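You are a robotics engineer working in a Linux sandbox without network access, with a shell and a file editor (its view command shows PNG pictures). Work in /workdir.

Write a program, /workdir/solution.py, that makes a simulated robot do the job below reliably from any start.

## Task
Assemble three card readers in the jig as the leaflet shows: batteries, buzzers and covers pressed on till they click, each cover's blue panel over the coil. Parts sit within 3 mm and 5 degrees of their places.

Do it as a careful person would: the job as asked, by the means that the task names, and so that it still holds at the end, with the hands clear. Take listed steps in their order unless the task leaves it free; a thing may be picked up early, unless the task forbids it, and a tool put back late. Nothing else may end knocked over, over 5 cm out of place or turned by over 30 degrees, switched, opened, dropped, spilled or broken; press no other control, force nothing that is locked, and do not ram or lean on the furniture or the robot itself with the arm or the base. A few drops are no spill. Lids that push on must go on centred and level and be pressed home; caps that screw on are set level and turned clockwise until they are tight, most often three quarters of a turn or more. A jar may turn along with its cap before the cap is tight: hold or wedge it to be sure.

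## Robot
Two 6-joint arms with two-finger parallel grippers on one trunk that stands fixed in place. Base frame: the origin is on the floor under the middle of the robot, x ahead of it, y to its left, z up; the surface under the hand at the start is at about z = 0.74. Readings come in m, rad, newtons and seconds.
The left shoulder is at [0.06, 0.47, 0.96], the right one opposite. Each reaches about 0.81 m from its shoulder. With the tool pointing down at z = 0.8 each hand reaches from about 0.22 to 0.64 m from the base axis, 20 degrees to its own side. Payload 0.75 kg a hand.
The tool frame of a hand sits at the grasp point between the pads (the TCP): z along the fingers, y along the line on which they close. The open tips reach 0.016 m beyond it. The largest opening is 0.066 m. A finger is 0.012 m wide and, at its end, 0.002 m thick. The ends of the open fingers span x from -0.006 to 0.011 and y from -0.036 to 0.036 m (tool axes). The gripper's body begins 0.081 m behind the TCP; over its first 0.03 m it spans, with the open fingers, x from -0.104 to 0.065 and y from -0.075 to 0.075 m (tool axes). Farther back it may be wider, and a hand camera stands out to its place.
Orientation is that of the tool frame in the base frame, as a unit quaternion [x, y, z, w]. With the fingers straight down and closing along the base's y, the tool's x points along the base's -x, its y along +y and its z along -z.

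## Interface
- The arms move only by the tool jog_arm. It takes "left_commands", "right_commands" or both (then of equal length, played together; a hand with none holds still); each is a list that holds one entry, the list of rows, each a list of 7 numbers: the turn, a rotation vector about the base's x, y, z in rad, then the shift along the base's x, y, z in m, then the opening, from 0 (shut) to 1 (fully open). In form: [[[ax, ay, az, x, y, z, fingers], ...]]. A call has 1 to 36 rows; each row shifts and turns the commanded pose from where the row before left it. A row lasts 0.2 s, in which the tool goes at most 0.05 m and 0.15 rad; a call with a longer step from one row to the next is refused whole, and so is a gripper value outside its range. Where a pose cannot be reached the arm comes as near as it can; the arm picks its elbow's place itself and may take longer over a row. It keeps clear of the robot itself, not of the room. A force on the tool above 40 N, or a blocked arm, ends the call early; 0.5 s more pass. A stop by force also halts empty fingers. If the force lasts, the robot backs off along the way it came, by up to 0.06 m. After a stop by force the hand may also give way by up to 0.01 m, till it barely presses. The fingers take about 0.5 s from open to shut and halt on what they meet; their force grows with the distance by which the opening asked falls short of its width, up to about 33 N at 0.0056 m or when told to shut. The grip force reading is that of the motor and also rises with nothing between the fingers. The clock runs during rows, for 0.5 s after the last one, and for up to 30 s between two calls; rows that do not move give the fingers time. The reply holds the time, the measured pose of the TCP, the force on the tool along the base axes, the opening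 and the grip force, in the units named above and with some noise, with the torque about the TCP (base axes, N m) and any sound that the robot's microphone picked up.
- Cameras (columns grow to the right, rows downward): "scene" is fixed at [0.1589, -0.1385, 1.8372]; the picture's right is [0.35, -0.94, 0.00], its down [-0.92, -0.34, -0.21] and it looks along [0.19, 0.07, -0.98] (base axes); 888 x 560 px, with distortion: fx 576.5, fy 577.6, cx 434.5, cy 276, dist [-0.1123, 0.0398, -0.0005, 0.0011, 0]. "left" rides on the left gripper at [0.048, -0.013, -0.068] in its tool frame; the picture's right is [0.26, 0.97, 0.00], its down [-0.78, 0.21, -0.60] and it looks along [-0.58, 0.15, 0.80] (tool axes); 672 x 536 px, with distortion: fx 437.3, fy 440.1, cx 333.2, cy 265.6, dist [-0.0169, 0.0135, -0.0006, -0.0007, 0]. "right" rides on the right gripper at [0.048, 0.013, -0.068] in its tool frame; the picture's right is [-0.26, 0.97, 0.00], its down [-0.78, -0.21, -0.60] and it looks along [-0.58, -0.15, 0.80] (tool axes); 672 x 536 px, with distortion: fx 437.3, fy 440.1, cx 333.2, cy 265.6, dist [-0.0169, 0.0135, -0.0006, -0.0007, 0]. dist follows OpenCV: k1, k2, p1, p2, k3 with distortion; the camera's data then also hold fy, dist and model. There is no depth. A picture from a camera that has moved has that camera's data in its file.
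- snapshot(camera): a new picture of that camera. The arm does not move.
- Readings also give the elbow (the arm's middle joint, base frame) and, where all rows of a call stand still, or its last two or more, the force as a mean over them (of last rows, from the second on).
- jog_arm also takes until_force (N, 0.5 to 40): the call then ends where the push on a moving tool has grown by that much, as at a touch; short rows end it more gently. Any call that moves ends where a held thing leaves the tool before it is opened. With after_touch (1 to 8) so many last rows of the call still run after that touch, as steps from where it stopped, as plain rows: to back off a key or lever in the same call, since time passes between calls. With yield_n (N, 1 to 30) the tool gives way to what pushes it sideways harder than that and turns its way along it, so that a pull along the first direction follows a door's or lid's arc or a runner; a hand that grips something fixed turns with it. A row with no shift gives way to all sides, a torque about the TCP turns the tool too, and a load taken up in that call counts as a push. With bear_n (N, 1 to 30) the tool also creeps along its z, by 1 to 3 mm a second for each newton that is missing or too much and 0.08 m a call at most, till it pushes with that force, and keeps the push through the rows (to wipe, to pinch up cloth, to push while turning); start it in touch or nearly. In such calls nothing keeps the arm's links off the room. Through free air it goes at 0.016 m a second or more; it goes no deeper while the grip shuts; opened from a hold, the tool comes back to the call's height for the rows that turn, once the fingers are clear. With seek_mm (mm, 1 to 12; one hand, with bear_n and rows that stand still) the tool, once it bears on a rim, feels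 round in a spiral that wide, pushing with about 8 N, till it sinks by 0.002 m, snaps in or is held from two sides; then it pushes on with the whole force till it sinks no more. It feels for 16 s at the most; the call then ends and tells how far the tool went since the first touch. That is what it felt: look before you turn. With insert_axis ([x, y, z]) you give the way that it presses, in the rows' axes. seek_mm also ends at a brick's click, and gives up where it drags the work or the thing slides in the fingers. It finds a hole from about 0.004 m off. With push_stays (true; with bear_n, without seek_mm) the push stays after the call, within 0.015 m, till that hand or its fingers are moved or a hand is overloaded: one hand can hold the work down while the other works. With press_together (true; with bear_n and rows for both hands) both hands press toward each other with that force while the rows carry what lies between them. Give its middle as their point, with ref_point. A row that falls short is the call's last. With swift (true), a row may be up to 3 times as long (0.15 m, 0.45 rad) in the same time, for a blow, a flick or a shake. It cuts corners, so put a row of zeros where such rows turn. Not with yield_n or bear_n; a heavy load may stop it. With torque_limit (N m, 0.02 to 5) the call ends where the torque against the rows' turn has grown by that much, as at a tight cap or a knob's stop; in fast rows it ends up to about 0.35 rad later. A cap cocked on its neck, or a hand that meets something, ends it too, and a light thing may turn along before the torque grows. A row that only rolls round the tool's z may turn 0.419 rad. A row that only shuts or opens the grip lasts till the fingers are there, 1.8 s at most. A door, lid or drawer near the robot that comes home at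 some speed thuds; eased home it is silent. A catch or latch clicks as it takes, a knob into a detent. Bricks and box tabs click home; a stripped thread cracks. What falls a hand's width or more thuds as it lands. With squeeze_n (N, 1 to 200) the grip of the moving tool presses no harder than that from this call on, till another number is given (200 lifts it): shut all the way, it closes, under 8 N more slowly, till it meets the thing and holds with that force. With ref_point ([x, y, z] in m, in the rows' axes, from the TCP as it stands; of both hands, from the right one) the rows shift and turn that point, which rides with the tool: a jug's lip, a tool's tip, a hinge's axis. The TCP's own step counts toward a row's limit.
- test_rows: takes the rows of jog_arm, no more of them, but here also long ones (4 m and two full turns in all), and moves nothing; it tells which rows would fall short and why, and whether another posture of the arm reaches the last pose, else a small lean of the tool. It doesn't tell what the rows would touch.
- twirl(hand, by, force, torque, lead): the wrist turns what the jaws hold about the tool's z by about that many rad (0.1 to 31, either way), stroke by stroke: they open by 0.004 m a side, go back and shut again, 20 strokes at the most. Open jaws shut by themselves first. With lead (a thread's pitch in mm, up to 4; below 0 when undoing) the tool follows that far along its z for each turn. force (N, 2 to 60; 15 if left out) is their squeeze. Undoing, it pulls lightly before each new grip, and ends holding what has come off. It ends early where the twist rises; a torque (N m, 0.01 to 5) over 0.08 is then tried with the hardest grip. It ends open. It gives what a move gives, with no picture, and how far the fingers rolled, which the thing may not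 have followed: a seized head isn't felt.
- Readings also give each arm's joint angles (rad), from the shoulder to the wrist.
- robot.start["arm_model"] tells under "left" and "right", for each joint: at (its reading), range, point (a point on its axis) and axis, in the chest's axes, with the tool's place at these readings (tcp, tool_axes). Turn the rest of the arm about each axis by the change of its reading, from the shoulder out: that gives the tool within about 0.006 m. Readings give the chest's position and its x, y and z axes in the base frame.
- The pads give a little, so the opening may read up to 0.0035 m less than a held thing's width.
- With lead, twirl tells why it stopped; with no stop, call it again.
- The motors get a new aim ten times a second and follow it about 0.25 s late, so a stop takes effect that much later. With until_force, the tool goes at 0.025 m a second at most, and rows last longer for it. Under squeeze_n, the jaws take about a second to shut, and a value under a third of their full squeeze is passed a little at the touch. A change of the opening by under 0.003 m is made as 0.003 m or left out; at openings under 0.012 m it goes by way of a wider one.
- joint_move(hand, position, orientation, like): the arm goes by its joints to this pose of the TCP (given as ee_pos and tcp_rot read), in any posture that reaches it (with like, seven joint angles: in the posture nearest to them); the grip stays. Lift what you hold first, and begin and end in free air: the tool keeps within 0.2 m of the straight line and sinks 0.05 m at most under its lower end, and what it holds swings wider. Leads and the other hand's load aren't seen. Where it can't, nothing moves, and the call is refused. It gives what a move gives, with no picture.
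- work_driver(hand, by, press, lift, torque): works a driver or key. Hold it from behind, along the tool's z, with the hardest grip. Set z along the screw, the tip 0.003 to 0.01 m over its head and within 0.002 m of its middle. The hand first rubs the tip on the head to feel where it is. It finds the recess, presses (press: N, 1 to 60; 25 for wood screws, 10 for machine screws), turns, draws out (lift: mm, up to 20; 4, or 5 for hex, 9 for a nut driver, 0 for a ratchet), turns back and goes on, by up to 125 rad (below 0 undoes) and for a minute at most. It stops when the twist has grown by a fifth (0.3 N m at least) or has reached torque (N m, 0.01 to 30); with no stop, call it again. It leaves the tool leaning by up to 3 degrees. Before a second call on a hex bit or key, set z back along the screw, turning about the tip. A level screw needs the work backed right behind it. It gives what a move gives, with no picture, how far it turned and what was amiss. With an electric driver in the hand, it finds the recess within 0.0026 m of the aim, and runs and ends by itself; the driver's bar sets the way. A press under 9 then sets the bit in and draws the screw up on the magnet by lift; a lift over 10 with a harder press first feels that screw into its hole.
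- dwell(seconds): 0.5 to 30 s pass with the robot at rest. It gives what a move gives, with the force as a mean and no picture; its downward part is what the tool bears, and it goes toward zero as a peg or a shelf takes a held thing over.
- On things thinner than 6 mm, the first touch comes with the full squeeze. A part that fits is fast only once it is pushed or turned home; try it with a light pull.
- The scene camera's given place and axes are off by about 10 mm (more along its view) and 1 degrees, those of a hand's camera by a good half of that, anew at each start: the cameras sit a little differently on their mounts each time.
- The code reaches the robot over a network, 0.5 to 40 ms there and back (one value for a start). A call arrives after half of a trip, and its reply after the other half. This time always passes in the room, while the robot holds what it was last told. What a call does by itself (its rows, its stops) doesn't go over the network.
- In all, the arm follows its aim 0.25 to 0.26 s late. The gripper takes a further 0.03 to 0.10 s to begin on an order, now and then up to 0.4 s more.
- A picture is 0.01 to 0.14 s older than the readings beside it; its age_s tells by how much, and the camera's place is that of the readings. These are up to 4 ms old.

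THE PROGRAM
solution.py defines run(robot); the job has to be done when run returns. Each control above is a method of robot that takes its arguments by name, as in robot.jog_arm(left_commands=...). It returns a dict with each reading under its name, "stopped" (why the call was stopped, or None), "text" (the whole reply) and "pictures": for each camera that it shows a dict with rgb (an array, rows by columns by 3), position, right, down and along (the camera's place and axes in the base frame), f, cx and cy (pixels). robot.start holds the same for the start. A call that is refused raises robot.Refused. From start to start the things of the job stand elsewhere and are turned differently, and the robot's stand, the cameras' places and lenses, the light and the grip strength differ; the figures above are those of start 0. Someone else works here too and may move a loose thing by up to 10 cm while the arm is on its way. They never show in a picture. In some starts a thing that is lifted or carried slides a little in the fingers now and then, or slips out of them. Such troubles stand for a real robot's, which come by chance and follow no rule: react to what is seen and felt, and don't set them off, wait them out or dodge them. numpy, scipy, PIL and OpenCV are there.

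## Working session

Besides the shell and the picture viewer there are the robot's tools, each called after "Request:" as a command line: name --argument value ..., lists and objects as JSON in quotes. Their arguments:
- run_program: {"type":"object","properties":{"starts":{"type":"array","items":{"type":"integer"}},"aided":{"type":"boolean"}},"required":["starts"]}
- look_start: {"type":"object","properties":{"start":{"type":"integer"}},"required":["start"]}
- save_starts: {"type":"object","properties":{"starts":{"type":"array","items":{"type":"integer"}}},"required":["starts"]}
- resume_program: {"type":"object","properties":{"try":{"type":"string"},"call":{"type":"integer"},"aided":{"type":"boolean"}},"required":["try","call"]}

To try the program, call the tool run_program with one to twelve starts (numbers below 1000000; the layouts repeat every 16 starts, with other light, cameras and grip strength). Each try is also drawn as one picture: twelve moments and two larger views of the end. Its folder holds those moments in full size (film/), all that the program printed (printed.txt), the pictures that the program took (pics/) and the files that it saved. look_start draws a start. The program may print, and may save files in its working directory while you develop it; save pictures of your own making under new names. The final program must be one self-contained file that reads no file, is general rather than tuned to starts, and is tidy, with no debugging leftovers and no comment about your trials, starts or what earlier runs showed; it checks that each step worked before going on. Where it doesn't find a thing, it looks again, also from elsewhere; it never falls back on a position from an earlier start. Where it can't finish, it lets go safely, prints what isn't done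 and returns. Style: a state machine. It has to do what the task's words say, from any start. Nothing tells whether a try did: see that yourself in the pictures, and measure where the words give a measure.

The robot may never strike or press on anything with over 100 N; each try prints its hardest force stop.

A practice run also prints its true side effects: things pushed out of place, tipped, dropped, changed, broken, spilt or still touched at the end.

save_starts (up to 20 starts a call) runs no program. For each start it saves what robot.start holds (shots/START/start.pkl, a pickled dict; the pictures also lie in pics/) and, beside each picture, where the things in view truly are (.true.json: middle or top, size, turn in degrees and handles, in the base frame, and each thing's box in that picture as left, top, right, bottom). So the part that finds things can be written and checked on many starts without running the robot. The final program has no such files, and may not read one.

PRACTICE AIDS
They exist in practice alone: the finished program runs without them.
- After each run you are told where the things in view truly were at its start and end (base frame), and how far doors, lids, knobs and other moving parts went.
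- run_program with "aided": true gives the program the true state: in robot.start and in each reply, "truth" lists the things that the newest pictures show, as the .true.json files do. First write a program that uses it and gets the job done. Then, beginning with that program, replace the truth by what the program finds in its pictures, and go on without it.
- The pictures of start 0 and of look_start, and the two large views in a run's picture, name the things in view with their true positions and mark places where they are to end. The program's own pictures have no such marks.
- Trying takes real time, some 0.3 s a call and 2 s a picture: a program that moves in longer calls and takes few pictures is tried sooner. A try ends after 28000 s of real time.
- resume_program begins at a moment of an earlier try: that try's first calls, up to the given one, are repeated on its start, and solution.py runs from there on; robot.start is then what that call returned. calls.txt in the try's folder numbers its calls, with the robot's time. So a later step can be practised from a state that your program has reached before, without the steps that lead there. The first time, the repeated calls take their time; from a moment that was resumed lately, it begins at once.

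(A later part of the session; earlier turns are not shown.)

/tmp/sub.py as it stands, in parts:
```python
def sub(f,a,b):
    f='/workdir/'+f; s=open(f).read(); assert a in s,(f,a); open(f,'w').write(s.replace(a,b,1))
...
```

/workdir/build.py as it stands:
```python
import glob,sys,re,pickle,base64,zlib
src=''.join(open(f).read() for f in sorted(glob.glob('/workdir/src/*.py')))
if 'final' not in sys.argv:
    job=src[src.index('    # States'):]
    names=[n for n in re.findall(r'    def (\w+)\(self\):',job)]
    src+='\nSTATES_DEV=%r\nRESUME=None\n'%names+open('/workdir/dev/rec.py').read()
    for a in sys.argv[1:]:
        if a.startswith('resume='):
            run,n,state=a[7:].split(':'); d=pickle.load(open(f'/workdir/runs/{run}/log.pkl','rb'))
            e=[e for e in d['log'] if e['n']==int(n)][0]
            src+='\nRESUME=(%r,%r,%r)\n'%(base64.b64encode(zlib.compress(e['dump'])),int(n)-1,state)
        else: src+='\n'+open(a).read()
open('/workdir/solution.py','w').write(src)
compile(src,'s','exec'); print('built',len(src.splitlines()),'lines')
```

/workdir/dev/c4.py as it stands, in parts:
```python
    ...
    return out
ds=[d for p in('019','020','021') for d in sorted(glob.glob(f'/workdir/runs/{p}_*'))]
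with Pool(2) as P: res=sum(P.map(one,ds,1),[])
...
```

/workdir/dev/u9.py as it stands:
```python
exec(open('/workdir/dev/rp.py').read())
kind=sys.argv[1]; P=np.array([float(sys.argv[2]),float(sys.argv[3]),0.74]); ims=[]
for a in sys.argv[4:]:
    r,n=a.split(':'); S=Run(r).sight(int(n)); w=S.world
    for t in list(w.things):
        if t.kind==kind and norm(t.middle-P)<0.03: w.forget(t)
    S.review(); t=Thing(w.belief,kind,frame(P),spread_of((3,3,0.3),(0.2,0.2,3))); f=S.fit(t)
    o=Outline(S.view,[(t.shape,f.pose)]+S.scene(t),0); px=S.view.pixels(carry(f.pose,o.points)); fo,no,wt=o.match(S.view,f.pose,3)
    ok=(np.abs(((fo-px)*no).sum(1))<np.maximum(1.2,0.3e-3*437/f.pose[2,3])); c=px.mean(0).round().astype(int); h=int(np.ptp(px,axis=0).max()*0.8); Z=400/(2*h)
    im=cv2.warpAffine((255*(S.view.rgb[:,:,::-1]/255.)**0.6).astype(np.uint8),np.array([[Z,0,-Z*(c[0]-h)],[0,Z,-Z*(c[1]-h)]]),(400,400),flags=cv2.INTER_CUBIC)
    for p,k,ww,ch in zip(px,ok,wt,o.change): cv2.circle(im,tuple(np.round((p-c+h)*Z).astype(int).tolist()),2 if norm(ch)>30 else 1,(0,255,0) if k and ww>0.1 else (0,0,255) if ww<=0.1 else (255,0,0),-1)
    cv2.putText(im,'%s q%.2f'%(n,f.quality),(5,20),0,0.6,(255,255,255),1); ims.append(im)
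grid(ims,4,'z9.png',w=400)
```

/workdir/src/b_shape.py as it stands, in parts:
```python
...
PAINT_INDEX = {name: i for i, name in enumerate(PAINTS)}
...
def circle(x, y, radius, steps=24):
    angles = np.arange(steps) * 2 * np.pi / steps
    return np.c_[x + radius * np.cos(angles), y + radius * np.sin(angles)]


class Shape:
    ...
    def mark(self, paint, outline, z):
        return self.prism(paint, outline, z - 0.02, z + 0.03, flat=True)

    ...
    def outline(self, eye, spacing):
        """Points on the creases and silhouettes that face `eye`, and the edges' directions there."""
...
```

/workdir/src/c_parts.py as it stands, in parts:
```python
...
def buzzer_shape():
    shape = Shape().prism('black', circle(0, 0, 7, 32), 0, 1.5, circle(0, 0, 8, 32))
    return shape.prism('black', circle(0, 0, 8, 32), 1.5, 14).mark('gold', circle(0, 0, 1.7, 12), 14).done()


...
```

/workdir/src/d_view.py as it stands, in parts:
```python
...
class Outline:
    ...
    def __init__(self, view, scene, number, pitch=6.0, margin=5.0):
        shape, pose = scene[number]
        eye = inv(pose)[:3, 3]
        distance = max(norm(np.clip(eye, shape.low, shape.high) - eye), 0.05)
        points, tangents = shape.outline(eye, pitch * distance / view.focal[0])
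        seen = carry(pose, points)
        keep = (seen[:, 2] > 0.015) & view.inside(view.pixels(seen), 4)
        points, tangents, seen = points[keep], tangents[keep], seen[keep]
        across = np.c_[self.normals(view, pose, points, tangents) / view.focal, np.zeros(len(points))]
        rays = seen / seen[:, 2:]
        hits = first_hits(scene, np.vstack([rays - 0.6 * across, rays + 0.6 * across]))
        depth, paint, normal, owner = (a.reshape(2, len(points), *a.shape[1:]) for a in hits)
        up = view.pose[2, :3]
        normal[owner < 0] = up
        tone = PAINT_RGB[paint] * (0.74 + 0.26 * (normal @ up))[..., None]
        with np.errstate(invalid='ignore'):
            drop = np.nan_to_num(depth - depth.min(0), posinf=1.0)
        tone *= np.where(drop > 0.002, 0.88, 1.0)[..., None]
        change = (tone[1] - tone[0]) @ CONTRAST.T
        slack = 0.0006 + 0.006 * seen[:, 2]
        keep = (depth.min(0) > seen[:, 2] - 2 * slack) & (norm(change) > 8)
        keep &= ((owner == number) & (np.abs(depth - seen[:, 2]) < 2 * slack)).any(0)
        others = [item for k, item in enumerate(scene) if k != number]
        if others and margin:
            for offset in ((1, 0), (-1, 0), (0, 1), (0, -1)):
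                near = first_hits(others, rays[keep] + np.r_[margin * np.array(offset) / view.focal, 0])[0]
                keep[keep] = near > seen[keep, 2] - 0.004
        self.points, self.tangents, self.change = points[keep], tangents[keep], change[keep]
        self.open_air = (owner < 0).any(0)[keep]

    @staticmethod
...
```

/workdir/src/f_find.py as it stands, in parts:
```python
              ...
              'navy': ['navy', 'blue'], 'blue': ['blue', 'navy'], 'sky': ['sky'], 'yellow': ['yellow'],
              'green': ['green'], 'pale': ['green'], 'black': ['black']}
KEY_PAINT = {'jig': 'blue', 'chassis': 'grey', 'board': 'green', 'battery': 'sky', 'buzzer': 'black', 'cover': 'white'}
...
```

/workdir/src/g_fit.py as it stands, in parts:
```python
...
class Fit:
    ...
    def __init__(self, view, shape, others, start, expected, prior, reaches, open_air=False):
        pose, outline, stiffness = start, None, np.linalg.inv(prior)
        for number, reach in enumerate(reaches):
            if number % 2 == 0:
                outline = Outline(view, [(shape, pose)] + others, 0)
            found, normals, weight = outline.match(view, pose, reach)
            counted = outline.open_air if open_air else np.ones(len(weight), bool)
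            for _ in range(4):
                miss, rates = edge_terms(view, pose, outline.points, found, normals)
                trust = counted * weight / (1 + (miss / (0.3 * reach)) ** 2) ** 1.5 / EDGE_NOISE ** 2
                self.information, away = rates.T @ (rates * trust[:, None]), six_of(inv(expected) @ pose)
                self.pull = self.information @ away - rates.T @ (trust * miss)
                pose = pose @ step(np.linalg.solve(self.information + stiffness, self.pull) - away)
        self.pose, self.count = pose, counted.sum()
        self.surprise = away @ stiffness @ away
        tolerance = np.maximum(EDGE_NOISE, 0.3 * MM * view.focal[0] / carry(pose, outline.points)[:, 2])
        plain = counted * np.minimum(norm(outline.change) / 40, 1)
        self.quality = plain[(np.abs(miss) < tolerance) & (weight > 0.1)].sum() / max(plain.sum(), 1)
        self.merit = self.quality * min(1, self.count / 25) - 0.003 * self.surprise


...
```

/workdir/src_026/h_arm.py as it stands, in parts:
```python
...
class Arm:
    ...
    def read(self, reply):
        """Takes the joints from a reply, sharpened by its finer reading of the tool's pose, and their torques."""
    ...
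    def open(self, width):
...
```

```bash
cd /workdir; export OMP_NUM_THREADS=1 OPENBLAS_NUM_THREADS=1; python3 build.py; head -12 dev/tools.py; python3 dev/u8.py buzzer 0.233 -0.056 027_start138:815 027_start138:819 027_start138:822 027_start138:983 024_start138:150; cp v/z9.png v/z8.png; python3 dev/u9.py buzzer 0.233 -0.056 027_start138:815 027_start138:819 027_start138:822 027_start138:983
```

```text
built 2656 lines
import sys,os,pickle,json,glob,time
for _f in sorted(glob.glob('/workdir/src/*.py')):
    exec(compile(open(_f).read(),_f,'exec'))
np.set_printoptions(precision=3,suppress=True,linewidth=200)
def loadlog(run): return pickle.load(open(glob.glob(f'/workdir/runs/{run}*/log.pkl')[0],'rb'))
def loadstart(i): return pickle.load(open(f'/workdir/shots/{i}/start.pkl','rb'))
def toolpose(l,h): return frame(l[h+'_ee_pos'],Rotation.from_quat(l[h+'_tcp_rot']).as_matrix())
def draw(view,items,f=2,crop=None,flip=True):
    """items: list of (pixels, colour)"""
    im=cv2.resize(view.rgb[:,:,::-1],None,fx=f,fy=f,interpolation=cv2.INTER_CUBIC)
    for px,col in items:
        for p in (px+0.5)*f-0.5:
027_start138:815 bench [ 4.87  0.15 -0.2 ] at [331 162] [-0.77 -0.11  0.15] {'table': 0.08, 'grey': 0.08, 'yellow': 0.13, 'green': 0.08, 'black': 0.62}
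    fit [233. -56. 739.] t1 q0.55 n62 s1 m0.54 [1.   0.86]
    fit [227. -56. 748.] t90 q0.33 n63 s0 m0.33 [1.   0.77]
    fit [228. -59. 748.] t90 q0.37 n62 s0 m0.37 [1.   0.77]
    fit [229. -60. 747.] t90 q0.33 n61 s1 m0.32 [1.   0.76]
    fit [233. -63. 748.] t90 q0.31 n45 s0 m0.31 [1.   0.81]
    fit [236. -63. 748.] t90 q0.21 n43 s0 m0.21 [1.   0.79]
    fit [239. -60. 748.] t90 q0.15 n54 s0 m0.15 [1.  0.8]
    fit [219. -56. 741.] t1 q0.14 n60 s3 m0.13 [1.   0.35]
    fit [218. -56. 748.] t90 q0.14 n60 s0 m0.14 [1.   0.54]
    fit [212. -60. 748.] t90 q0.20 n61 s4 m0.19 [1.  0.3]
    fit [214. -64. 748.] t90 q0.17 n58 s3 m0.16 [1.   0.27]
    fit [229. -63. 748.] t89 q0.29 n57 s2 m0.29 [1.   0.73]
    fit [217. -67. 749.] t91 q0.23 n42 s12 m0.19 [1.   0.18]
    fit [226. -59. 748.] t91 q0.15 n50 s2 m0.15 [1.   0.32]
    fit [199. -54. 748.] t90 q0.41 n39 s5 m0.39 [1.   0.96]
    fit [201. -49. 748.] t90 q0.25 n51 s1 m0.25 [1.   0.97]
   -> None
027_start138:819 bench [ 4.9   0.16 -0.21] at [123  89] [-0.98 -0.12  0.13] {'table': 0.07, 'yellow': 0.18, 'black': 0.71}
    fit [233. -55. 740.] t0 q0.46 n30 s0 m0.46 [1.   0.95]
    fit [226. -56. 748.] t90 q0.21 n25 s0 m0.21 [1.   0.89]
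    fit [228. -60. 748.] t90 q0.27 n22 s0 m0.24 [1.   0.88]
    fit [232. -61. 748.] t90 q0.29 n31 s0 m0.29 [1.   0.85]
    fit [234. -62. 748.] t90 q0.33 n30 s0 m0.33 [1.   0.88]
    fit [236. -61. 748.] t90 q0.38 n30 s0 m0.38 [1.  0.9]
    fit [238. -59. 748.] t90 q0.41 n30 s0 m0.41 [1.  0.9]
    fit [208. -31. 748.] t90 q0.27 n32 s0 m0.27 [1.   0.32]
    fit [208. -28. 748.] t90 q0.07 n32 s0 m0.07 [1.  0.3]
    fit [214. -27. 748.] t90 q0.09 n29 s1 m0.09 [1.   0.29]
    fit [207. -70. 740.] t0 q0.18 n28 s0 m0.18 [1.  0.3]
    fit [200. -71. 748.] t90 q0.21 n21 s0 m0.18 [1.  0.3]
    fit [200. -69. 748.] t90 q0.32 n22 s6 m0.26 [1.   0.31]
    fit [207. -76. 748.] t90 q0.28 n27 s6 m0.26 [1.  0.3]
    fit [208. -77. 748.] t90 q0.24 n27 s0 m0.24 [1.  0.3]
    fit [208. -79. 748.] t90 q0.25 n30 s6 m0.23 [1.   0.27]
    fit [215. -71. 748.] t90 q0.08 n30 s1 m0.08 [1.   0.26]
    fit [208. -46. 740.] t0 q0.19 n30 s1 m0.19 [1.   0.48]
    fit [200. -43. 748.] t90 q0.21 n26 s0 m0.21 [1.   0.49]
    fit [203. -48. 748.] t90 q0.21 n27 s1 m0.21 [1.   0.45]
    fit [206. -47. 748.] t90 q0.15 n29 s1 m0.15 [1.   0.42]
    fit [208. -50. 748.] t90 q0.27 n29 s0 m0.27 [1.   0.48]
    fit [209. -49. 748.] t90 q0.03 n31 s0 m0.03 [1.   0.43]
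    fit [215. -43. 748.] t90 q0.13 n28 s1 m0.12 [1.  0.4]
   -> None
027_start138:822 bench [ 4.75  0.14 -0.19] at [357 108] [-0.84 -0.12  0.13] {'table': 0.11, 'grey': 0.05, 'yellow': 0.09, 'black': 0.73}
    fit [234. -56. 740.] t0 q0.48 n17 s0 m0.32 [1.   0.88]
    fit [233. -48. 748.] t90 q0.23 n19 s7 m0.16 [1.   0.36]
    fit [228. -59. 748.] t90 q0.14 n24 s0 m0.13 [1.   0.85]
    fit [231. -60. 748.] t90 q0.30 n19 s0 m0.23 [1.   0.82]
    fit [233. -63. 748.] t90 q0.15 n20 s0 m0.12 [1.   0.84]
    fit [236. -62. 748.] t90 q0.26 n19 s0 m0.20 [1.   0.83]
    fit [239. -59. 748.] t90 q0.11 n19 s0 m0.09 [1.   0.85]
    fit [257. -79. 740.] t0 q0.00 n16 s0 m0.00 [1.   0.04]
    fit [250. -79. 748.] t90 q0.00 n21 s0 m0.00 [1. 0.]
    fit [251. -82. 748.] t90 q0.00 n20 s0 m0.00 [1. 0.]
    fit [254. -85. 748.] t90 q0.00 n24 s0 m0.00 [1.   0.01]
    fit [257. -86. 748.] t90 q0.00 n20 s0 m0.00 [1. 0.]
    fit [257. -34. 740.] t0 q0.00 n15 s0 m0.00 [1.   0.04]
    fit [250. -34. 748.] t90 q0.00 n21 s0 m0.00 [1. 0.]
    fit [251. -37. 748.] t90 q0.00 n20 s0 m0.00 [1. 0.]
    fit [254. -40. 748.] t90 q0.00 n20 s0 m0.00 [1. 0.]
    fit [257. -41. 748.] t90 q0.00 n20 s0 m0.00 [1. 0.]
    fit [261. -40. 748.] t90 q0.00 n19 s0 m0.00 [1. 0.]
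    fit [263. -37. 748.] t90 q0.00 n20 s0 m0.00 [1. 0.]
   -> None
027_start138:983 bench [ 4.72  0.14 -0.19] at [491  70] [-0.86 -0.13  0.15] {'table': 0.1, 'grey': 0.05, 'yellow': 0.09, 'black': 0.74}
    fit [233. -55. 740.] t0 q0.67 n22 s0 m0.59 [1.  0.9]
    fit [225. -55. 748.] t90 q0.15 n23 s0 m0.14 [1.   0.87]
    fit [228. -59. 748.] t90 q0.18 n17 s0 m0.12 [1.   0.85]
    fit [229. -61. 748.] t90 q0.21 n23 s0 m0.19 [1.   0.86]
    fit [233. -63. 748.] t90 q0.16 n21 s0 m0.13 [1.   0.88]
    fit [237. -62. 748.] t90 q0.21 n22 s0 m0.18 [1.   0.88]
    fit [239. -58. 748.] t90 q0.35 n23 s0 m0.32 [1.   0.86]
   -> None
024_start138:150 bench [ 4.64  0.14 -0.19] at [33 24] [-0.62 -0.13  0.17] {'grey': 0.5, 'black': 0.5}
    fit [232. -57. 739.] t1 q0.43 n45 s0 m0.43 [0.74 0.76]
    fit [226. -58. 748.] t90 q0.40 n38 s0 m0.40 [0.77 0.71]
    fit [225. -59. 748.] t89 q0.42 n35 s2 m0.42 [0.7  0.71]
    fit [227. -62. 748.] t90 q0.26 n21 s0 m0.21 [0.64 0.68]
    fit [232. -64. 748.] t90 q0.26 n23 s0 m0.24 [0.82 0.72]
    fit [237. -63. 748.] t89 q0.13 n32 s1 m0.13 [0.74 0.73]
    fit [238. -62. 748.] t90 q0.11 n37 s0 m0.11 [0.81 0.69]
   -> None
```

View /workdir/v/z9.png

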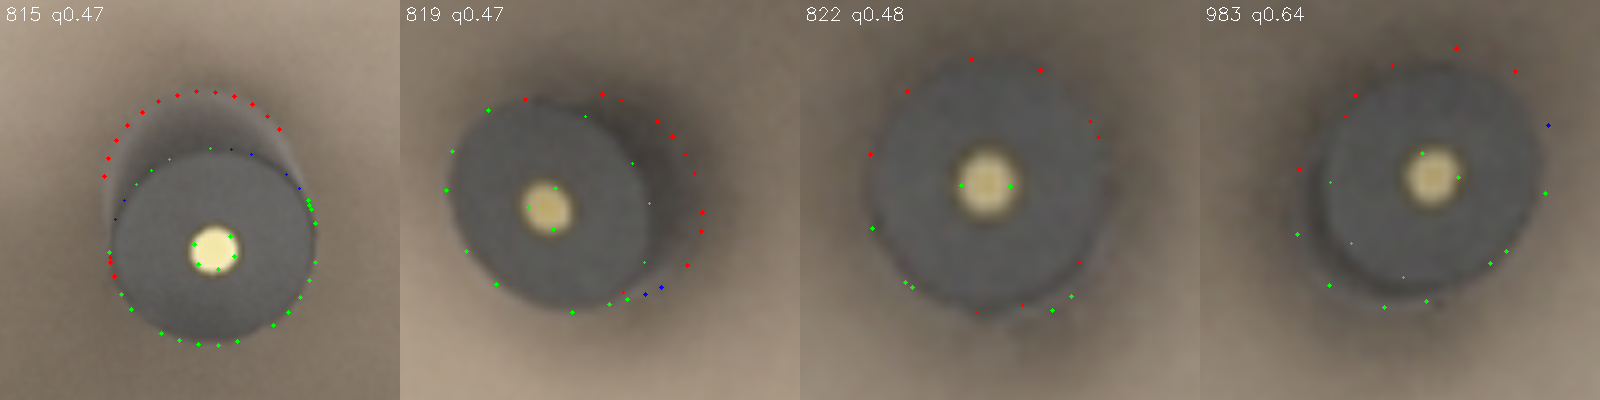

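```bash
cd /workdir; cat src/b_shape.py
```

```text
# ------------------------------------------------------------------ shapes

PAINTS = {
    'table': (170, 142, 118), 'grey': (152, 152, 158), 'gold': (175, 140, 60), 'white': (225, 222, 220),
    'navy': (62, 80, 135), 'blue': (72, 115, 180), 'sky': (115, 175, 222), 'yellow': (215, 190, 45),
    'green': (155, 170, 110), 'pale': (185, 192, 165), 'black': (48, 46, 48), 'finger': (48, 46, 46),
    'any': (128, 128, 128), 'shade': (120, 120, 126),
}
PAINT_INDEX = {name: i for i, name in enumerate(PAINTS)}
PAINT_RGB = np.array(list(PAINTS.values()), float)


def rect(x0, x1, y0, y1):
    return np.array([[x0, y0], [x1, y0], [x1, y1], [x0, y1]], float)


def rounded(x0, x1, y0, y1, radius, steps=4):
    centres = rect(x0 + radius, x1 - radius, y0 + radius, y1 - radius)
    angles = np.pi * (1 + np.arange(4)[:, None] / 2 + np.linspace(0, 0.5, steps + 1))
    return (centres[:, None] + radius * np.stack([np.cos(angles), np.sin(angles)], -1)).reshape(-1, 2)


def circle(x, y, radius, steps=24):
    angles = np.arange(steps) * 2 * np.pi / steps
    return np.c_[x + radius * np.cos(angles), y + radius * np.sin(angles)]


class Shape:
    """A union of convex prisms, given in mm, with the edges that a camera can see."""

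    def __init__(self):
        self.planes, self.paints, self.edges, self.sides, self.corners = [], [], [], [], []

    def prism(self, paint, outline, z0, z1, top=None, edges=True, flat=False):
        count = len(outline)
        low = np.c_[outline, np.full(count, z0)] * MM
        high = np.c_[outline if top is None else top, np.full(count, z1)] * MM
        low_next, high_next = np.roll(low, -1, 0), np.roll(high, -1, 0)
        walls = unit(np.cross(low_next - low + high_next - high, high - low))
        self.planes.append(np.vstack([np.c_[walls, (walls * low).sum(1)], [*UP, z1 * MM], [*-UP, -z0 * MM]]))
        self.paints.append(PAINT_INDEX[paint])
        self.corners.append(np.vstack([low, high]))
        if edges:
            ups = np.tile(UP, (count, 1))
            self.edges.append(np.stack([high, high_next], 1))
            self.sides.append(np.stack([walls, ups], 1))
            if not flat:
                self.edges += [np.stack([low, low_next], 1), np.stack([low, high], 1)]
                self.sides += [np.stack([walls, -ups], 1), np.stack([walls, np.roll(walls, 1, 0)], 1)]
        return self

    def box(self, paint, x0, x1, y0, y1, z0, z1):
        return self.prism(paint, rect(*sorted((x0, x1)), *sorted((y0, y1))), z0, z1)

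    def wall(self, paint, x0, x1, y0, y1, z0, z1, slope, cuts):
        """A box whose top `slope` mm are drawn in by `cuts` on its four sides."""
        outer = np.array([x0, x1, y0, y1], float)
        inner = outer + np.array(cuts) * np.sign([x1 - x0, x0 - x1, y1 - y0, y0 - y1])
        outlines = [rect(*sorted(o[:2]), *sorted(o[2:])) for o in (outer, inner)]
        return self.prism(paint, outlines[0], z0, z1 - slope).prism(paint, outlines[0], z1 - slope, z1, outlines[1])

    def mark(self, paint, outline, z):
        return self.prism(paint, outline, z - 0.02, z + 0.03, flat=True)

    def done(self):
        self.starts = np.cumsum([0] + [len(p) for p in self.planes[:-1]])
        self.solid_of = np.repeat(np.arange(len(self.planes)), [len(p) for p in self.planes])
        self.planes = np.vstack(self.planes).astype(np.float32)
        self.paints = np.array(self.paints)
        self.edges, self.sides = np.vstack(self.edges), np.vstack(self.sides)
        corners = np.vstack(self.corners)
        self.low, self.high = corners.min(0), corners.max(0)
        self.middle, self.radius = (self.low + self.high) / 2, norm(self.high - self.low) / 2
        return self

    def turned(self, rotation):
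        """The pose of the shape turned about its middle."""
        return frame(self.middle - rotation @ self.middle, rotation)

    def resting(self, rotation):
        """The same, with its lowest point at the height of zero."""
        return shifted(self.turned(rotation), -self.heights(self.turned(rotation)).min() * UP)

    def heights(self, pose):
        return carry(pose, np.vstack(self.corners))[:, 2]

    def distance(self, points, enough=0.02):
        """The least distance of some points from the shape, below zero inside it; never too great."""
        outside = norm(points - np.clip(points, self.low, self.high))
        near = points[outside < enough]
        if len(near) == 0:
            return outside.min()
        heights = self.planes[:, :3] @ near.T - self.planes[:, 3:]
        return min(np.maximum.reduceat(heights, self.starts).min(), enough)

    def cast(self, origin, rays):
        """Depth, paint and normal of the first hit of each ray; the depth is infinite at a miss."""
        depth, paint, normal = np.full(len(rays), np.inf), np.zeros(len(rays), int), np.zeros((len(rays), 3))
        with np.errstate(divide='ignore', invalid='ignore'):
            a, b = (self.low - origin) / rays, (self.high - origin) / rays
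            near = np.flatnonzero(np.minimum(a, b).max(1) <= np.maximum(a, b).min(1))
            if len(near) == 0:
                return depth, paint, normal
            rate = self.planes[:, :3] @ rays[near].T.astype(np.float32)
            reach = (self.planes[:, 3] - self.planes[:, :3] @ origin).astype(np.float32)[:, None] / rate
        entering = np.where(rate < 0, reach, np.float32(-9))
        leaving = np.where(rate >= 0, reach, np.float32(9))
        ends = np.r_[self.starts[1:], len(self.planes)]
        enter = np.array([entering[a:b].max(0) for a, b in zip(self.starts, ends)])
        leave = np.array([leaving[a:b].min(0) for a, b in zip(self.starts, ends)])
        enter[~((enter <= leave) & (leave > 0))] = np.inf
        solid = enter.argmin(0)
        entering[self.solid_of[:, None] != solid] = -99
        depth[near] = np.maximum(enter.min(0), 0)
        paint[near] = self.paints[solid]
        normal[near] = self.planes[entering.argmax(0), :3]
        return depth, paint, normal

    def outline(self, eye, spacing):
        """Points on the creases and silhouettes that face `eye`, and the edges' directions there."""
        facing = np.einsum('esk,ek->es', self.sides, eye - self.edges.mean(1)) > 0
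        crease = (self.sides[:, 0] * self.sides[:, 1]).sum(1) < np.cos(25 * DEG)
        shown = np.flatnonzero((facing[:, 0] != facing[:, 1]) | (facing.all(1) & crease))
        lengths = norm(self.edges[shown, 1] - self.edges[shown, 0])
        counts = np.diff(np.floor(np.r_[0, np.cumsum(lengths)] / spacing)).astype(int)
        edge = np.repeat(shown, counts)
        rank = np.arange(len(edge)) - np.repeat(np.cumsum(counts) - counts, counts)
        start, span = self.edges[edge, 0], self.edges[edge, 1] - self.edges[edge, 0]
        return start + ((rank + 0.5) / np.repeat(counts, counts))[:, None] * span, unit(span)
```

```bash
cd /workdir; export OMP_NUM_THREADS=1 OPENBLAS_NUM_THREADS=1; cat dev/sub.py; time python3 dev/c4.py
python3 - <<'E'
exec(open('dev/sub.py').read())
sub('b_shape',"'any': (128, 128, 128), 'shade': (120, 120, 126),","'any': (128, 128, 128), 'shade': (120, 120, 126), 'dot': (175, 140, 60),")
sub('c_parts',".mark('gold', circle(0, 0, 1.7, 12), 14)",".mark('dot', circle(0, 0, 1.7, 12), 14)")
sub('f_find',"'green': ['green'], 'pale': ['green'], 'black': ['black']}","'green': ['green'], 'pale': ['green'], 'black': ['black'], 'dot': ['yellow', 'table']}")
sub('d_view',"        self.open_air = (owner < 0).any(0)[keep]\n","        self.open_air, self.dot = (owner < 0).any(0)[keep], (paint == PAINT_INDEX['dot']).any(0)[keep]\n")
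sub('g_fit',"""        self.quality = plain[(np.abs(miss) < tolerance) & (weight > 0.1)].sum() / max(plain.sum(), 1)
        self.merit = self.quality * min(1, self.count / 25) - 0.003 * self.surprise
""","""        shown = (np.abs(miss) < tolerance) & (weight > 0.1)
        self.quality = plain[shown].sum() / max(plain.sum(), 1)
        # In the shade a buzzer shows few of its edges; its bright dot makes up for them.
        dotted = outline.dot.sum() > 1 and (shown & (weight > 0.5))[outline.dot].mean() > 0.7
        self.merit = self.quality * min(1, self.count / 25) + 0.25 * dotted - 0.003 * self.surprise
""")
E
tail -c 200 src/d_view.py | od -c | tail -3; head -c 50 src/e_kin.py | od -c | head -3
python3 dev/u8.py buzzer 0.233 -0.056 027_start138:815 027_start138:819 027_start138:822 027_start138:983 024_start138:150 | grep -v t90; time python3 dev/c4.py
```

```text
def sub(f,a,b):
    f='/workdir/'+f; s=open(f).read(); assert a in s,(f,a); open(f,'w').write(s.replace(a,b,1))
def between(f,a,b,new):
    """replace from the start of a up to the start of b"""
    f='/workdir/'+f; s=open(f).read(); i=s.index(a); j=s.index(b,i+1) if b else len(s); open(f,'w').write(s[:i]+new+s[j:])
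0000260   p   .   c   r   o   s   s   (   p   o   i   n   t   s   ,    
0000300   p   u   l   l   )   ]  \n  \n
0000310
0000000  \n  \n   #       -   -   -   -   -   -   -   -   -   -   -   -
0000020   -   -   -   -   -   -   -   -   -   -   -   -   -   -   -   -
*
027_start138:815 bench [ 4.87  0.15 -0.2 ] at [331 162] [-0.77 -0.11  0.15] {'table': 0.08, 'grey': 0.08, 'yellow': 0.13, 'green': 0.08, 'black': 0.62}
    fit [233. -56. 739.] t1 q0.55 n62 s1 m0.54 [1.   0.86]
    fit [219. -56. 741.] t1 q0.14 n60 s3 m0.13 [1.   0.35]
    fit [229. -63. 748.] t89 q0.29 n57 s2 m0.29 [1.   0.73]
    fit [217. -67. 749.] t91 q0.23 n42 s12 m0.19 [1.   0.18]
    fit [226. -59. 748.] t91 q0.15 n50 s2 m0.15 [1.   0.32]
   -> None
027_start138:819 bench [ 4.9   0.16 -0.21] at [123  89] [-0.98 -0.12  0.13] {'table': 0.07, 'yellow': 0.18, 'black': 0.71}
    fit [233. -55. 740.] t0 q0.46 n30 s0 m0.46 [1.   0.95]
    fit [207. -70. 740.] t0 q0.18 n28 s0 m0.18 [1.  0.3]
    fit [208. -46. 740.] t0 q0.19 n30 s1 m0.19 [1.   0.48]
   -> None
027_start138:822 bench [ 4.75  0.14 -0.19] at [357 108] [-0.84 -0.12  0.13] {'table': 0.11, 'grey': 0.05, 'yellow': 0.09, 'black': 0.73}
    fit [234. -56. 740.] t0 q0.48 n17 s0 m0.32 [1.   0.88]
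    fit [257. -79. 740.] t0 q0.00 n16 s0 m0.00 [1.   0.04]
    fit [257. -34. 740.] t0 q0.00 n15 s0 m0.00 [1.   0.04]
   -> None
027_start138:983 bench [ 4.72  0.14 -0.19] at [491  70] [-0.86 -0.13  0.15] {'table': 0.1, 'grey': 0.05, 'yellow': 0.09, 'black': 0.74}
    fit [233. -55. 740.] t0 q0.67 n22 s0 m0.59 [1.  0.9]
   -> None
024_start138:150 bench [ 4.64  0.14 -0.19] at [33 24] [-0.62 -0.13  0.17] {'grey': 0.5, 'black': 0.5}
    fit [232. -57. 739.] t1 q0.43 n45 s0 m0.43 [0.74 0.76]
    fit [225. -59. 748.] t89 q0.42 n35 s2 m0.42 [0.7  0.71]
    fit [237. -63. 748.] t89 q0.13 n32 s1 m0.13 [0.74 0.73]
   -> Nonemultiprocessing.pool.RemoteTraceback: 
"""
Traceback (most recent call last):
  File "/workdir/dev/c4.py", line 11, in one
    w.lost=[]; un=S.unhidden([]); t0=time.process_time(); S.discover(); t0=time.process_time()-t0; used=set()
                                                          ~~~~~~~~~~^^
  File "/workdir/src/i_world.py", line 311, in discover
    low, high = np.clip([centre[:2] - radius, centre[:2] + radius], *world.bench())
                                                                     ~~~~~~~~~~~^^
  File "/workdir/src/i_world.py", line 70, in bench
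    middle = self.jig.pose[1, 3]
             ^^^^^^^^^^^^^
AttributeError: 'NoneType' object has no attribute 'pose'
"""

The above exception was the direct cause of the following exception:

Traceback (most recent call last):
  File "/workdir/dev/c4.py", line 19, in <module>
    with Pool(2) as P: res=sum(P.map(one,ds,1),[])
                               ~~~~~^^^^^^^^^^
AttributeError: 'NoneType' object has no attribute 'pose'

real	1m39.458s
user	3m10.970s
sys	0m1.648s
Traceback (most recent call last):
  File "<stdin>", line 2, in <module>
  File "<string>", line 2, in sub
FileNotFoundError: [Errno 2] No such file or directory: '/workdir/b_shape'
multiprocessing.pool.RemoteTraceback: 
"""
Traceback (most recent call last):
  File "/workdir/dev/c4.py", line 11, in one
    w.lost=[]; un=S.unhidden([]); t0=time.process_time(); S.discover(); t0=time.process_time()-t0; used=set()
                                                          ~~~~~~~~~~^^
  File "/workdir/src/i_world.py", line 311, in discover
    low, high = np.clip([centre[:2] - radius, centre[:2] + radius], *world.bench())
                                                                     ~~~~~~~~~~~^^
  File "/workdir/src/i_world.py", line 70, in bench
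    middle = self.jig.pose[1, 3]
             ^^^^^^^^^^^^^
AttributeError: 'NoneType' object has no attribute 'pose'
"""

The above exception was the direct cause of the following exception:

Traceback (most recent call last):
  File "/workdir/dev/c4.py", line 19, in <module>
    with Pool(2) as P: res=sum(P.map(one,ds,1),[])
                               ~~~~~^^^^^^^^^^
AttributeError: 'NoneType' object has no attribute 'pose'

real	1m40.643s
user	3m14.621s
sys	0m1.304s
```

```bash
cd /workdir; export OMP_NUM_THREADS=1 OPENBLAS_NUM_THREADS=1; sed -i "s/for p in('019','020','021')/for p in('025','026')/; s/\[1:7\]/[0:5]/" dev/c4.py; time python3 dev/c4.py
python3 - <<'E'
exec(open('dev/sub.py').read())
sub('src/b_shape.py',"'any': (128, 128, 128), 'shade': (120, 120, 126),","'any': (128, 128, 128), 'shade': (120, 120, 126), 'dot': (175, 140, 60),")
sub('src/c_parts.py',".mark('gold', circle(0, 0, 1.7, 12), 14)",".mark('dot', circle(0, 0, 1.7, 12), 14)")
sub('src/f_find.py',"'green': ['green'], 'pale': ['green'], 'black': ['black']}","'green': ['green'], 'pale': ['green'], 'black': ['black'], 'dot': ['yellow', 'table']}")
sub('src/d_view.py',"        self.open_air = (owner < 0).any(0)[keep]\n","        self.open_air, self.dot = (owner < 0).any(0)[keep], (paint == PAINT_INDEX['dot']).any(0)[keep]\n")
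sub('src/g_fit.py',"""        self.quality = plain[(np.abs(miss) < tolerance) & (weight > 0.1)].sum() / max(plain.sum(), 1)
        self.merit = self.quality * min(1, self.count / 25) - 0.003 * self.surprise
""","""        shown = (np.abs(miss) < tolerance) & (weight > 0.1)
        self.quality = plain[shown].sum() / max(plain.sum(), 1)
        # In the shade a buzzer shows few of its edges; its bright dot makes up for them.
        dotted = outline.dot.sum() > 1 and (shown & (weight > 0.5))[outline.dot].mean() > 0.7
        self.merit = self.quality * min(1, self.count / 25) + 0.25 * dotted - 0.003 * self.surprise
""")
s=open('src/d_view.py').read(); open('src/d_view.py','w').write(s.rstrip('\n')+'\n')
E
python3 dev/u8.py buzzer 0.233 -0.056 027_start138:815 027_start138:819 027_start138:822 027_start138:983 024_start138:150 | grep -v t90; time python3 dev/c4.py
```

```text
battery 69 1.00 
board 44 1.00 
buzzer 92 0.99 154:15
chassis 39 1.00 
cover 81 1.00 
cpu 101 1.25 
027_start138:815 bench [ 4.87  0.15 -0.2 ] at [331 162] [-0.77 -0.11  0.15] {'table': 0.08, 'grey': 0.08, 'yellow': 0.13, 'green': 0.08, 'black': 0.62}
    fit [233. -56. 739.] t1 q0.55 n62 s1 m0.79 [1.   0.86]
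   -> <__main__.Thing object at 0x7fbcca24fe50>
027_start138:819 bench [ 4.9   0.16 -0.21] at [123  89] [-0.98 -0.12  0.13] {'table': 0.07, 'yellow': 0.18, 'black': 0.71}
    fit [233. -55. 740.] t0 q0.46 n30 s0 m0.71 [1.   0.95]
   -> <__main__.Thing object at 0x7fbcca306750>
027_start138:822 bench [ 4.75  0.14 -0.19] at [357 108] [-0.84 -0.12  0.13] {'table': 0.11, 'grey': 0.05, 'yellow': 0.09, 'black': 0.73}
    fit [234. -56. 740.] t0 q0.48 n17 s0 m0.57 [1.   0.88]
    fit [257. -79. 740.] t0 q0.00 n16 s0 m0.00 [1.   0.04]
    fit [257. -34. 740.] t0 q0.00 n15 s0 m0.00 [1.   0.04]
   -> None
027_start138:983 bench [ 4.72  0.14 -0.19] at [491  70] [-0.86 -0.13  0.15] {'table': 0.1, 'grey': 0.05, 'yellow': 0.09, 'black': 0.74}
    fit [233. -55. 740.] t0 q0.52 n22 s0 m0.70 [1.  0.9]
   -> <__main__.Thing object at 0x7fbcca527e50>
024_start138:150 bench [ 4.64  0.14 -0.19] at [33 24] [-0.62 -0.13  0.17] {'grey': 0.5, 'black': 0.5}
    fit [232. -57. 740.] t0 q0.47 n44 s0 m0.72 [0.74 0.75]
    fit [227. -58. 748.] t91 q0.22 n35 s2 m0.21 [0.7  0.71]
    fit [237. -63. 748.] t89 q0.13 n32 s1 m0.13 [0.74 0.73]
   -> <__main__.Thing object at 0x7fbcc791bf50>
battery 69 1.00 
board 44 1.00 
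buzzer 92 1.00 
chassis 39 1.00 
cover 81 1.00 
cpu 101 1.27 
real	1m15.332s
user	2m24.156s
sys	0m1.475s

real	1m16.329s
user	2m26.347s
sys	0m1.120s
```

```bash
cd /workdir; export OMP_NUM_THREADS=1 OPENBLAS_NUM_THREADS=1; cat dev/u1.py; echo ------; cat dev/u2.py; echo ------; cat dev/u5.py; ./pl 027_start138 | sed -n 1,140p | cut -c1-200
```

```text
exec(open('/workdir/dev/rp.py').read())
R=Run(sys.argv[1])
for n in R.snaps:
    if not int(sys.argv[2])<=n<=int(sys.argv[3]): continue
    S=R.sight(n); w=S.world; t0=time.time(); S.review(); p=S.discover_fallen('board')
    T=[(t['centre'],t.get('yaw'),t.get('tilt')) for t in truth_at(R,n) if KIND.get(t['name'])=='board']
    if p is None: print(n,'none',len(w.places_lost('board'))); continue
    f=S.fit(p); print(n,np.round(p.middle*1e3),'tilt %.0f yaw %.0f q%.2f n%d'%(tilt_of(p.pose)/DEG,np.arctan2(p.pose[1,0],p.pose[0,0])/DEG,f.quality,f.count),S.colours(p),[t for t in T if norm(np.array(t[0])-p.middle)<0.03])
    if os.environ.get('PLAN'):
        P=Planner(w); t=time.time(); m=P.next_move([p],[s for s in S.job.seats if not s.done and s.kind=='board']); t=time.time()-t
        if m is None: print('   none %.1fs'%t); continue
        T=m.tool; m.spot is not None and print('   %.1fs cost %.1f'%(t,m.cost),m.arm.name,np.round(m.spot[:2,3]*1e3),'w%.0f odd%.1f lean %.0f closing %.0f turn %.0f rest %.0f z%.0f'%(m.grasp.width*1e3,m.grasp.oddness,180-tilt_of(T)/DEG,np.arcsin(T[2,1])/DEG,tilt_of(m.turn)/DEG,tilt_of(m.rest)/DEG,1e3*p.shape.heights(m.rest).min()), 'end lean %.0f'%(180-tilt_of(m.spot@m.rest@m.turn@m.grasp.held)/DEG))
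------
exec(open('/workdir/dev/rp.py').read())
R=Run(sys.argv[1]); ims=[]
for n in map(int,sys.argv[2:]):
    S=R.sight(n); w=S.world; S.review(); S.view.clear=S.unhidden([])
    pl=np.array(w.places_lost('board')); low,high=np.clip([pl.min(0)-0.15,pl.max(0)+0.15],*w.bench())
    rest=frame([0,0,TABLE_Z+0.018])@SHAPES['board'].resting(rot_y(np.pi))
    print(n,[[np.round(p[:2,3]*1e3).tolist()+[round(np.arctan2(p[1,0],p[0,0])/DEG)] for p in candidates(S.view,'board',low,high,rest,(),l)] for l in (0.2,0.4,0.5,0.62)])
    for p in candidates(S.view,'board',low,high,rest,(),0.3)[:3]:
        t=S.examine_fallen('board',p)
        if t: f=S.fit(t); print('    ',np.round(t.middle*1e3),'tilt %.0f yaw %.0f q%.2f n%d'%(tilt_of(t.pose)/DEG,np.arctan2(t.pose[1,0],t.pose[0,0])/DEG,f.quality,f.count),np.round(S.colours(t),2)); w.things.remove(t); w.belief.forget(t)
    im=S.view.rgb[:,:,::-1].copy(); cv2.putText(im,str(n),(5,25),0,0.7,(0,0,255),2); ims.append(im)
grid(ims,3,'z9.png',w=500)
------
exec(open('/workdir/dev/rp.py').read())
R=Run('024_start138'); g=np.random.default_rng(int(sys.argv[1]))
for k in range(int(sys.argv[2])):
    j=R.job(441); w=j.world; P=Planner(w); sh=SHAPES['board']
    p=Thing(w.belief,'board',frame([0.3,-0.08,TABLE_Z]),STEADY); poses,c,b=P.spots(p); ok=np.isfinite(c)&(sum(b.values())==0)&(np.abs(poses[...,1,3])<0.35)&(poses[...,0,3]<0.45)
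    spot=poses[ok][g.integers(ok.sum())]; tilt=g.choice([0,9])
    p.put(spot@sh.resting(rot_y(np.pi)@rot_x(-tilt*DEG)),STEADY); w.things.append(p)
    t=time.time(); m=P.next_move([p],[s for s in j.seats if not s.done and s.kind=='board']); t=time.time()-t
    print(np.round(spot[:2,3]*1e3),round(yaw_of(spot)/DEG),tilt,'low end y %.0f'%(1e3*np.vstack(sh.corners)[sh.heights(p.pose).argmin()][1]),end=' ')
    if m is None: print('   none %.1fs'%t); continue
    T=m.tool; E=m.spot@m.rest@m.turn@m.grasp.held
    print('%.1fs cost %.1f'%(t,m.cost),m.arm.name,np.round(m.spot[:2,3]*1e3),'w%.0f odd%.1f lean %.0f closing %.0f rest %.0f z%.0f'%(m.grasp.width*1e3,m.grasp.oddness,180-tilt_of(T)/DEG,np.arcsin(T[2,1])/DEG,tilt_of(m.rest)/DEG,1e3*p.shape.heights(m.rest).min()), 'end lean %.0f'%(180-tilt_of(E)/DEG),np.round(m.arm.solve(T),1),np.round(m.arm.solve(E),1))
[#328 0s] RECOVER 
 unseen #329 chas(460,9)
 look #329 l: leaf q1.00 s3, jig q0.89 s3, boar q0.85 s0
 new boar(461,32) boar q0.92 s1 z40 t178 FALLEN
[#329 0s] APPROACH right boar(461,32) pitch 50 -> spot [310.0 -100.0] cost 43.7 turn 180 rest 62
 look #332 r: jig q0.80 s1, leaf q0.83 s4, chas q0.73 s2, boar q0.81 s1, boar q0.71 s3
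[#333 422s] GRIP 
 line [-1.6 -0.8 0.1 -0.1 -0.1 0.3]
 lower 1 h0.7 [-1.1 -0.5 -0.7 0.2 -0.4 0.3]
 lower 1 h0.3 [-0.9 -0.5 -0.3 -0.1 -0.5 0.1]
 lower 8 h-0.6 [-1.0 -1.3 0.6 0.1 -0.6 -0.2]
 open 0.0 -> 40.8
 line [1.1 1.5 0.6 -0.0 -0.2 0.3]
 held #351 q0.82 n288 s0 [-0.1 -0.2 0.1 0.9 -0.0 -0.5]
 look #351 r: boar q0.82 s0, jig q0.85 s1, chas q0.65 s1, boar q0.82 s0
[#351 437s] BRING 
[#352 445s] SET_DOWN 
 look #353 r: 
 line [-0.6 -0.2 -0.8 0.4 -0.2 0.1]
 lower 2 h-0.1 [-0.4 -0.3 0.1 0.5 -0.3 0.1]
 lower 3 h-1.3 [0.7 0.3 1.3 0.4 -0.5 0.0]
 line [-0.3 0.5 -1.6 0.4 0.1 0.0]
 forget boar(313,-103)
 look #363 r: 
[#363 454s] APPROACH left boar(316,326) pitch -5 -> spot [490.0 360.0] cost 6.5
 look #366 l: boar q0.96 s1
[#366 463s] GRIP 
 line [0.6 -1.3 -1.2 0.0 0.3 -0.0]
 lower 2 h0.6 [1.8 -0.2 -0.6 -0.1 0.0 -0.0]
 lower 1 h0.1 [1.4 -0.4 -0.1 -0.2 0.0 -0.0]
 lower 5 h0.3 [-0.4 -0.3 -0.3 -0.2 0.2 -0.1]
 open 0.0 -> 40.8
 line [-3.3 1.9 -1.5 0.2 0.2 0.4]
 held #382 q0.79 n475 s0 [0.0 -0.1 0.0 -0.1 -0.1 0.2]
 look #382 l: boar q0.79 s0
[#382 476s] BRING 
[#383 480s] SET_DOWN 
 look #384 l: 
 line [0.3 -0.3 0.3 -0.0 0.1 0.2]
 lower 2 h-0.1 [0.2 -0.4 0.1 -0.0 0.0 0.1]
 lower 6 h2.4 [-0.3 0.2 -2.5 0.1 0.3 0.1]
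 line [-2.4 1.2 -0.8 0.1 0.1 -0.1]
 look #397 l: boar q0.95 s1
[#397 492s] APPROACH left boar(490,360) pitch -20 -> nest 1 cost 0.4
 look #399 l: boar q0.93 s1
[#399 499s] GRIP 
 line [-1.2 -0.6 -0.4 0.1 -0.1 -0.1]
 lower 2 h-0.4 [0.2 0.5 0.4 -0.0 -0.5 0.1]
 lower 1 h-0.9 [-0.3 0.9 0.9 0.1 -0.6 0.2]
 lower 5 h-0.3 [-0.4 -0.0 0.3 -0.1 -0.9 0.3]
 open 0.0 -> 40.8
 line [0.8 1.2 -0.8 0.2 -0.1 0.0]
 held #415 q0.87 n352 s1 [-0.2 -0.1 0.2 -0.4 -1.0 -0.0]
 look #415 l: boar q0.87 s1
[#415 512s] BRING 
[#416 517s] INSERT 
 look #417 l: jig q0.76 s2, chas q0.69 s1, chas q0.71 s0, boar q0.78 s1
 line [0.2 -2.5 2.0 -0.5 -0.3 -0.2]
 lower 1 h-0.2 [0.1 -1.9 0.2 -0.4 -0.3 -0.3]
 look #422 l: jig q0.78 s1, chas q0.64 s0, chas q0.71 s0, boar q0.87 s0
 line [0.7 1.5 2.7 -0.1 -0.3 0.2]
 lower 1 h0.3 [-0.1 1.2 -0.3 -0.2 -0.2 0.3]
 lower 4 h11.3 [-1.9 1.8 -10.9 0.1 0.0 0.4]
 look #431 l: jig q0.79 s0, chas q0.59 s1, chas q0.72 s0
 look #432 l: jig q0.79 s0, chas q0.60 s1, chas q0.70 s0
 look #433 l: jig q0.79 s0, chas q0.60 s1, chas q0.71 s0
 line [-0.1 -0.6 0.4 -0.2 -0.2 0.0]
 lower 1 h-0.4 [0.5 -0.8 0.4 -0.4 -0.3 0.0]
 lower 7 h3.5 [-1.0 0.9 -3.5 -0.3 0.2 -0.1]
 line [-0.3 1.1 -1.8 -0.2 -0.3 -0.1]
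[#445 543s] INSPECT 
 look #446 l: chas q0.64 s1, boar q0.98 s1, jig q0.76 s1, chas q0.70 s1, boar q0.76 s0
 offset [0.6 0.7 0.7 -0.5 -1.3 -0.0]
[#446 543s] SEARCH 
 look #448 l: jig q0.83 s0, chas q0.76 s1, chas q0.71 s0, boar q0.88 s0, cove q0.98 s0, batt q1.00 s0, batt q1.00 s0, batt q1.00 s0, buzz q0.96 s0
 new buzz(233,-57) buzz q0.92 s0 z-3 t2 FALLEN
 new boar(297,-133) boar q0.80 s3 z11 t170 FALLEN
[#448 549s] VISIT 
 forget boar(297,-133)
 look #451 r: batt q1.00 s0
 new boar(298,-134) boar q0.95 s2 z10 t171 FALLEN
 forget boar(298,-134)
 new boar(298,-134) boar q0.99 s0 z10 t171 FALLEN
 offset [54.8 -184.3 -19.6 125.6 -119.7 -10.5]
[#451 558s] APPROACH left boar(298,-134) pitch 50 -> spot [410.0 230.0] cost 43.0 turn 180 rest 62
 look #454 l: boar q0.90 s3, batt q0.96 s1
[#454 571s] GRIP 
 line [-0.3 -0.4 3.1 -0.2 -0.0 0.1]
 lower 1 h-0.5 [0.8 -0.9 0.5 -0.3 -0.2 0.1]
 lower 1 h-0.8 [0.8 -0.9 0.8 -0.5 -0.1 0.2]
 lower 7 h0.6 [0.6 2.0 -0.6 -0.8 -0.3 0.4]
 open 0.0 -> 40.8
 line [0.4 -0.7 2.0 -0.5 -0.1 0.2]
 held #471 q0.76 n423 s3 [0.5 0.7 -0.2 0.9 -0.8 -1.6]
 look #471 l: boar q0.76 s3
[#471 585s] BRING 
[#471 585s] PUT_ASIDE 
[#472 589s] SET_DOWN 
 look #473 l: batt q0.88 s4
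 line [1.1 0.0 2.2 -0.5 -0.0 0.0]
 lower 2 h0.1 [-0.2 -0.2 -0.1 -0.4 -0.1 -0.1]
 lower 5 h2.1 [0.1 0.7 -2.1 -0.0 0.0 0.0]
 line [-0.3 -0.7 -0.2 -0.2 0.1 0.1]
 forget boar(269,19)
 look #485 l: batt q0.84 s1, buzz q0.99 s0
[#485 600s] SEARCH 
 look #487 l: leaf q1.00 s1, jig q0.81 s1, chas q0.71 s0, chas q0.77 s0, chas q0.76 s0, boar q0.91 s0, cove q0.98 s0, cove q1.00 s0, cove q0.92 s0, batt q0.98 s1, batt q1.00 s1, batt q1.00 s0, buzz q0
 new boar(269,18) boar q0.93 s1 z11 t170 FALLEN
[#487 605s] VISIT 
 forget boar(269,18)
 look #489 l: batt q0.93 s1, buzz q0.92 s0
[#489 611s] SEARCH 
 look #491 l: jig q0.78 s1, chas q0.76 s0, chas q0.75 s0, chas q0.78 s0, boar q0.94 s0, boar q0.87 s0, batt q1.00 s0, batt q1.00 s0, batt q0.95 s0, buzz q1.00 s0
 new boar(269,18) boar q0.83 s2 z10 t170 FALLEN
[#491 616s] VISIT 
 forget boar(269,18)
 look #493 l: batt q0.93 s0, buzz q0.87 s0
[#493 622s] SEARCH 
 unseen #495 buzz(233,-56)
 look #495 l: leaf q1.00 s1, jig q0.78 s1, chas q0.83 s0, chas q0.75 s0, chas q0.80 s0, boar q0.79 s0, boar q0.85 s0, cove q0.95 s0, cove q0.92 s0, cove q0.89 s0, batt q1.00 s0, batt q1.00 s0, batt q0
 new boar(269,18) boar q0.85 s2 z10 t170 FALLEN
[#495 626s] VISIT 
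 forget boar(269,18)
 look #497 l: batt q0.94 s0, buzz q0.85 s0
[#497 632s] SEARCH 
 look #499 l: jig q0.78 s3, chas q0.72 s0, chas q0.75 s0, boar q0.93 s0, boar q0.82 s0, batt q1.00 s0, batt q1.00 s0, buzz q0.97 s0
 new boar(269,18) boar q0.84 s2 z12 t169 FALLEN
[#499 637s] VISIT 
 forget boar(269,18)
 look #501 l: batt q0.91 s1, buzz q0.87 s0
[#501 642s] SEARCH 
 unseen #503 buzz(234,-56)
 look #503 l: leaf q1.00 s3, jig q0.81 s0, chas q0.75 s0, chas q0.71 s1, boar q0.92 s0, boar q0.86 s0, batt q1.00 s0, batt q1.00 s0
 new boar(270,17) boar q0.90 s0 z7 t176 FALLEN
[#503 648s] VISIT 
 forget boar(270,17)
 unseen #505 buzz(234,-56)
 look #505 l: batt q0.99 s0, batt q1.00 s1
 new boar(269,17) boar q0.87 s0 z10 t171 FALLEN
 offset [-96.0 -213.8 -19.6 90.7 -148.8 -11.3]
```

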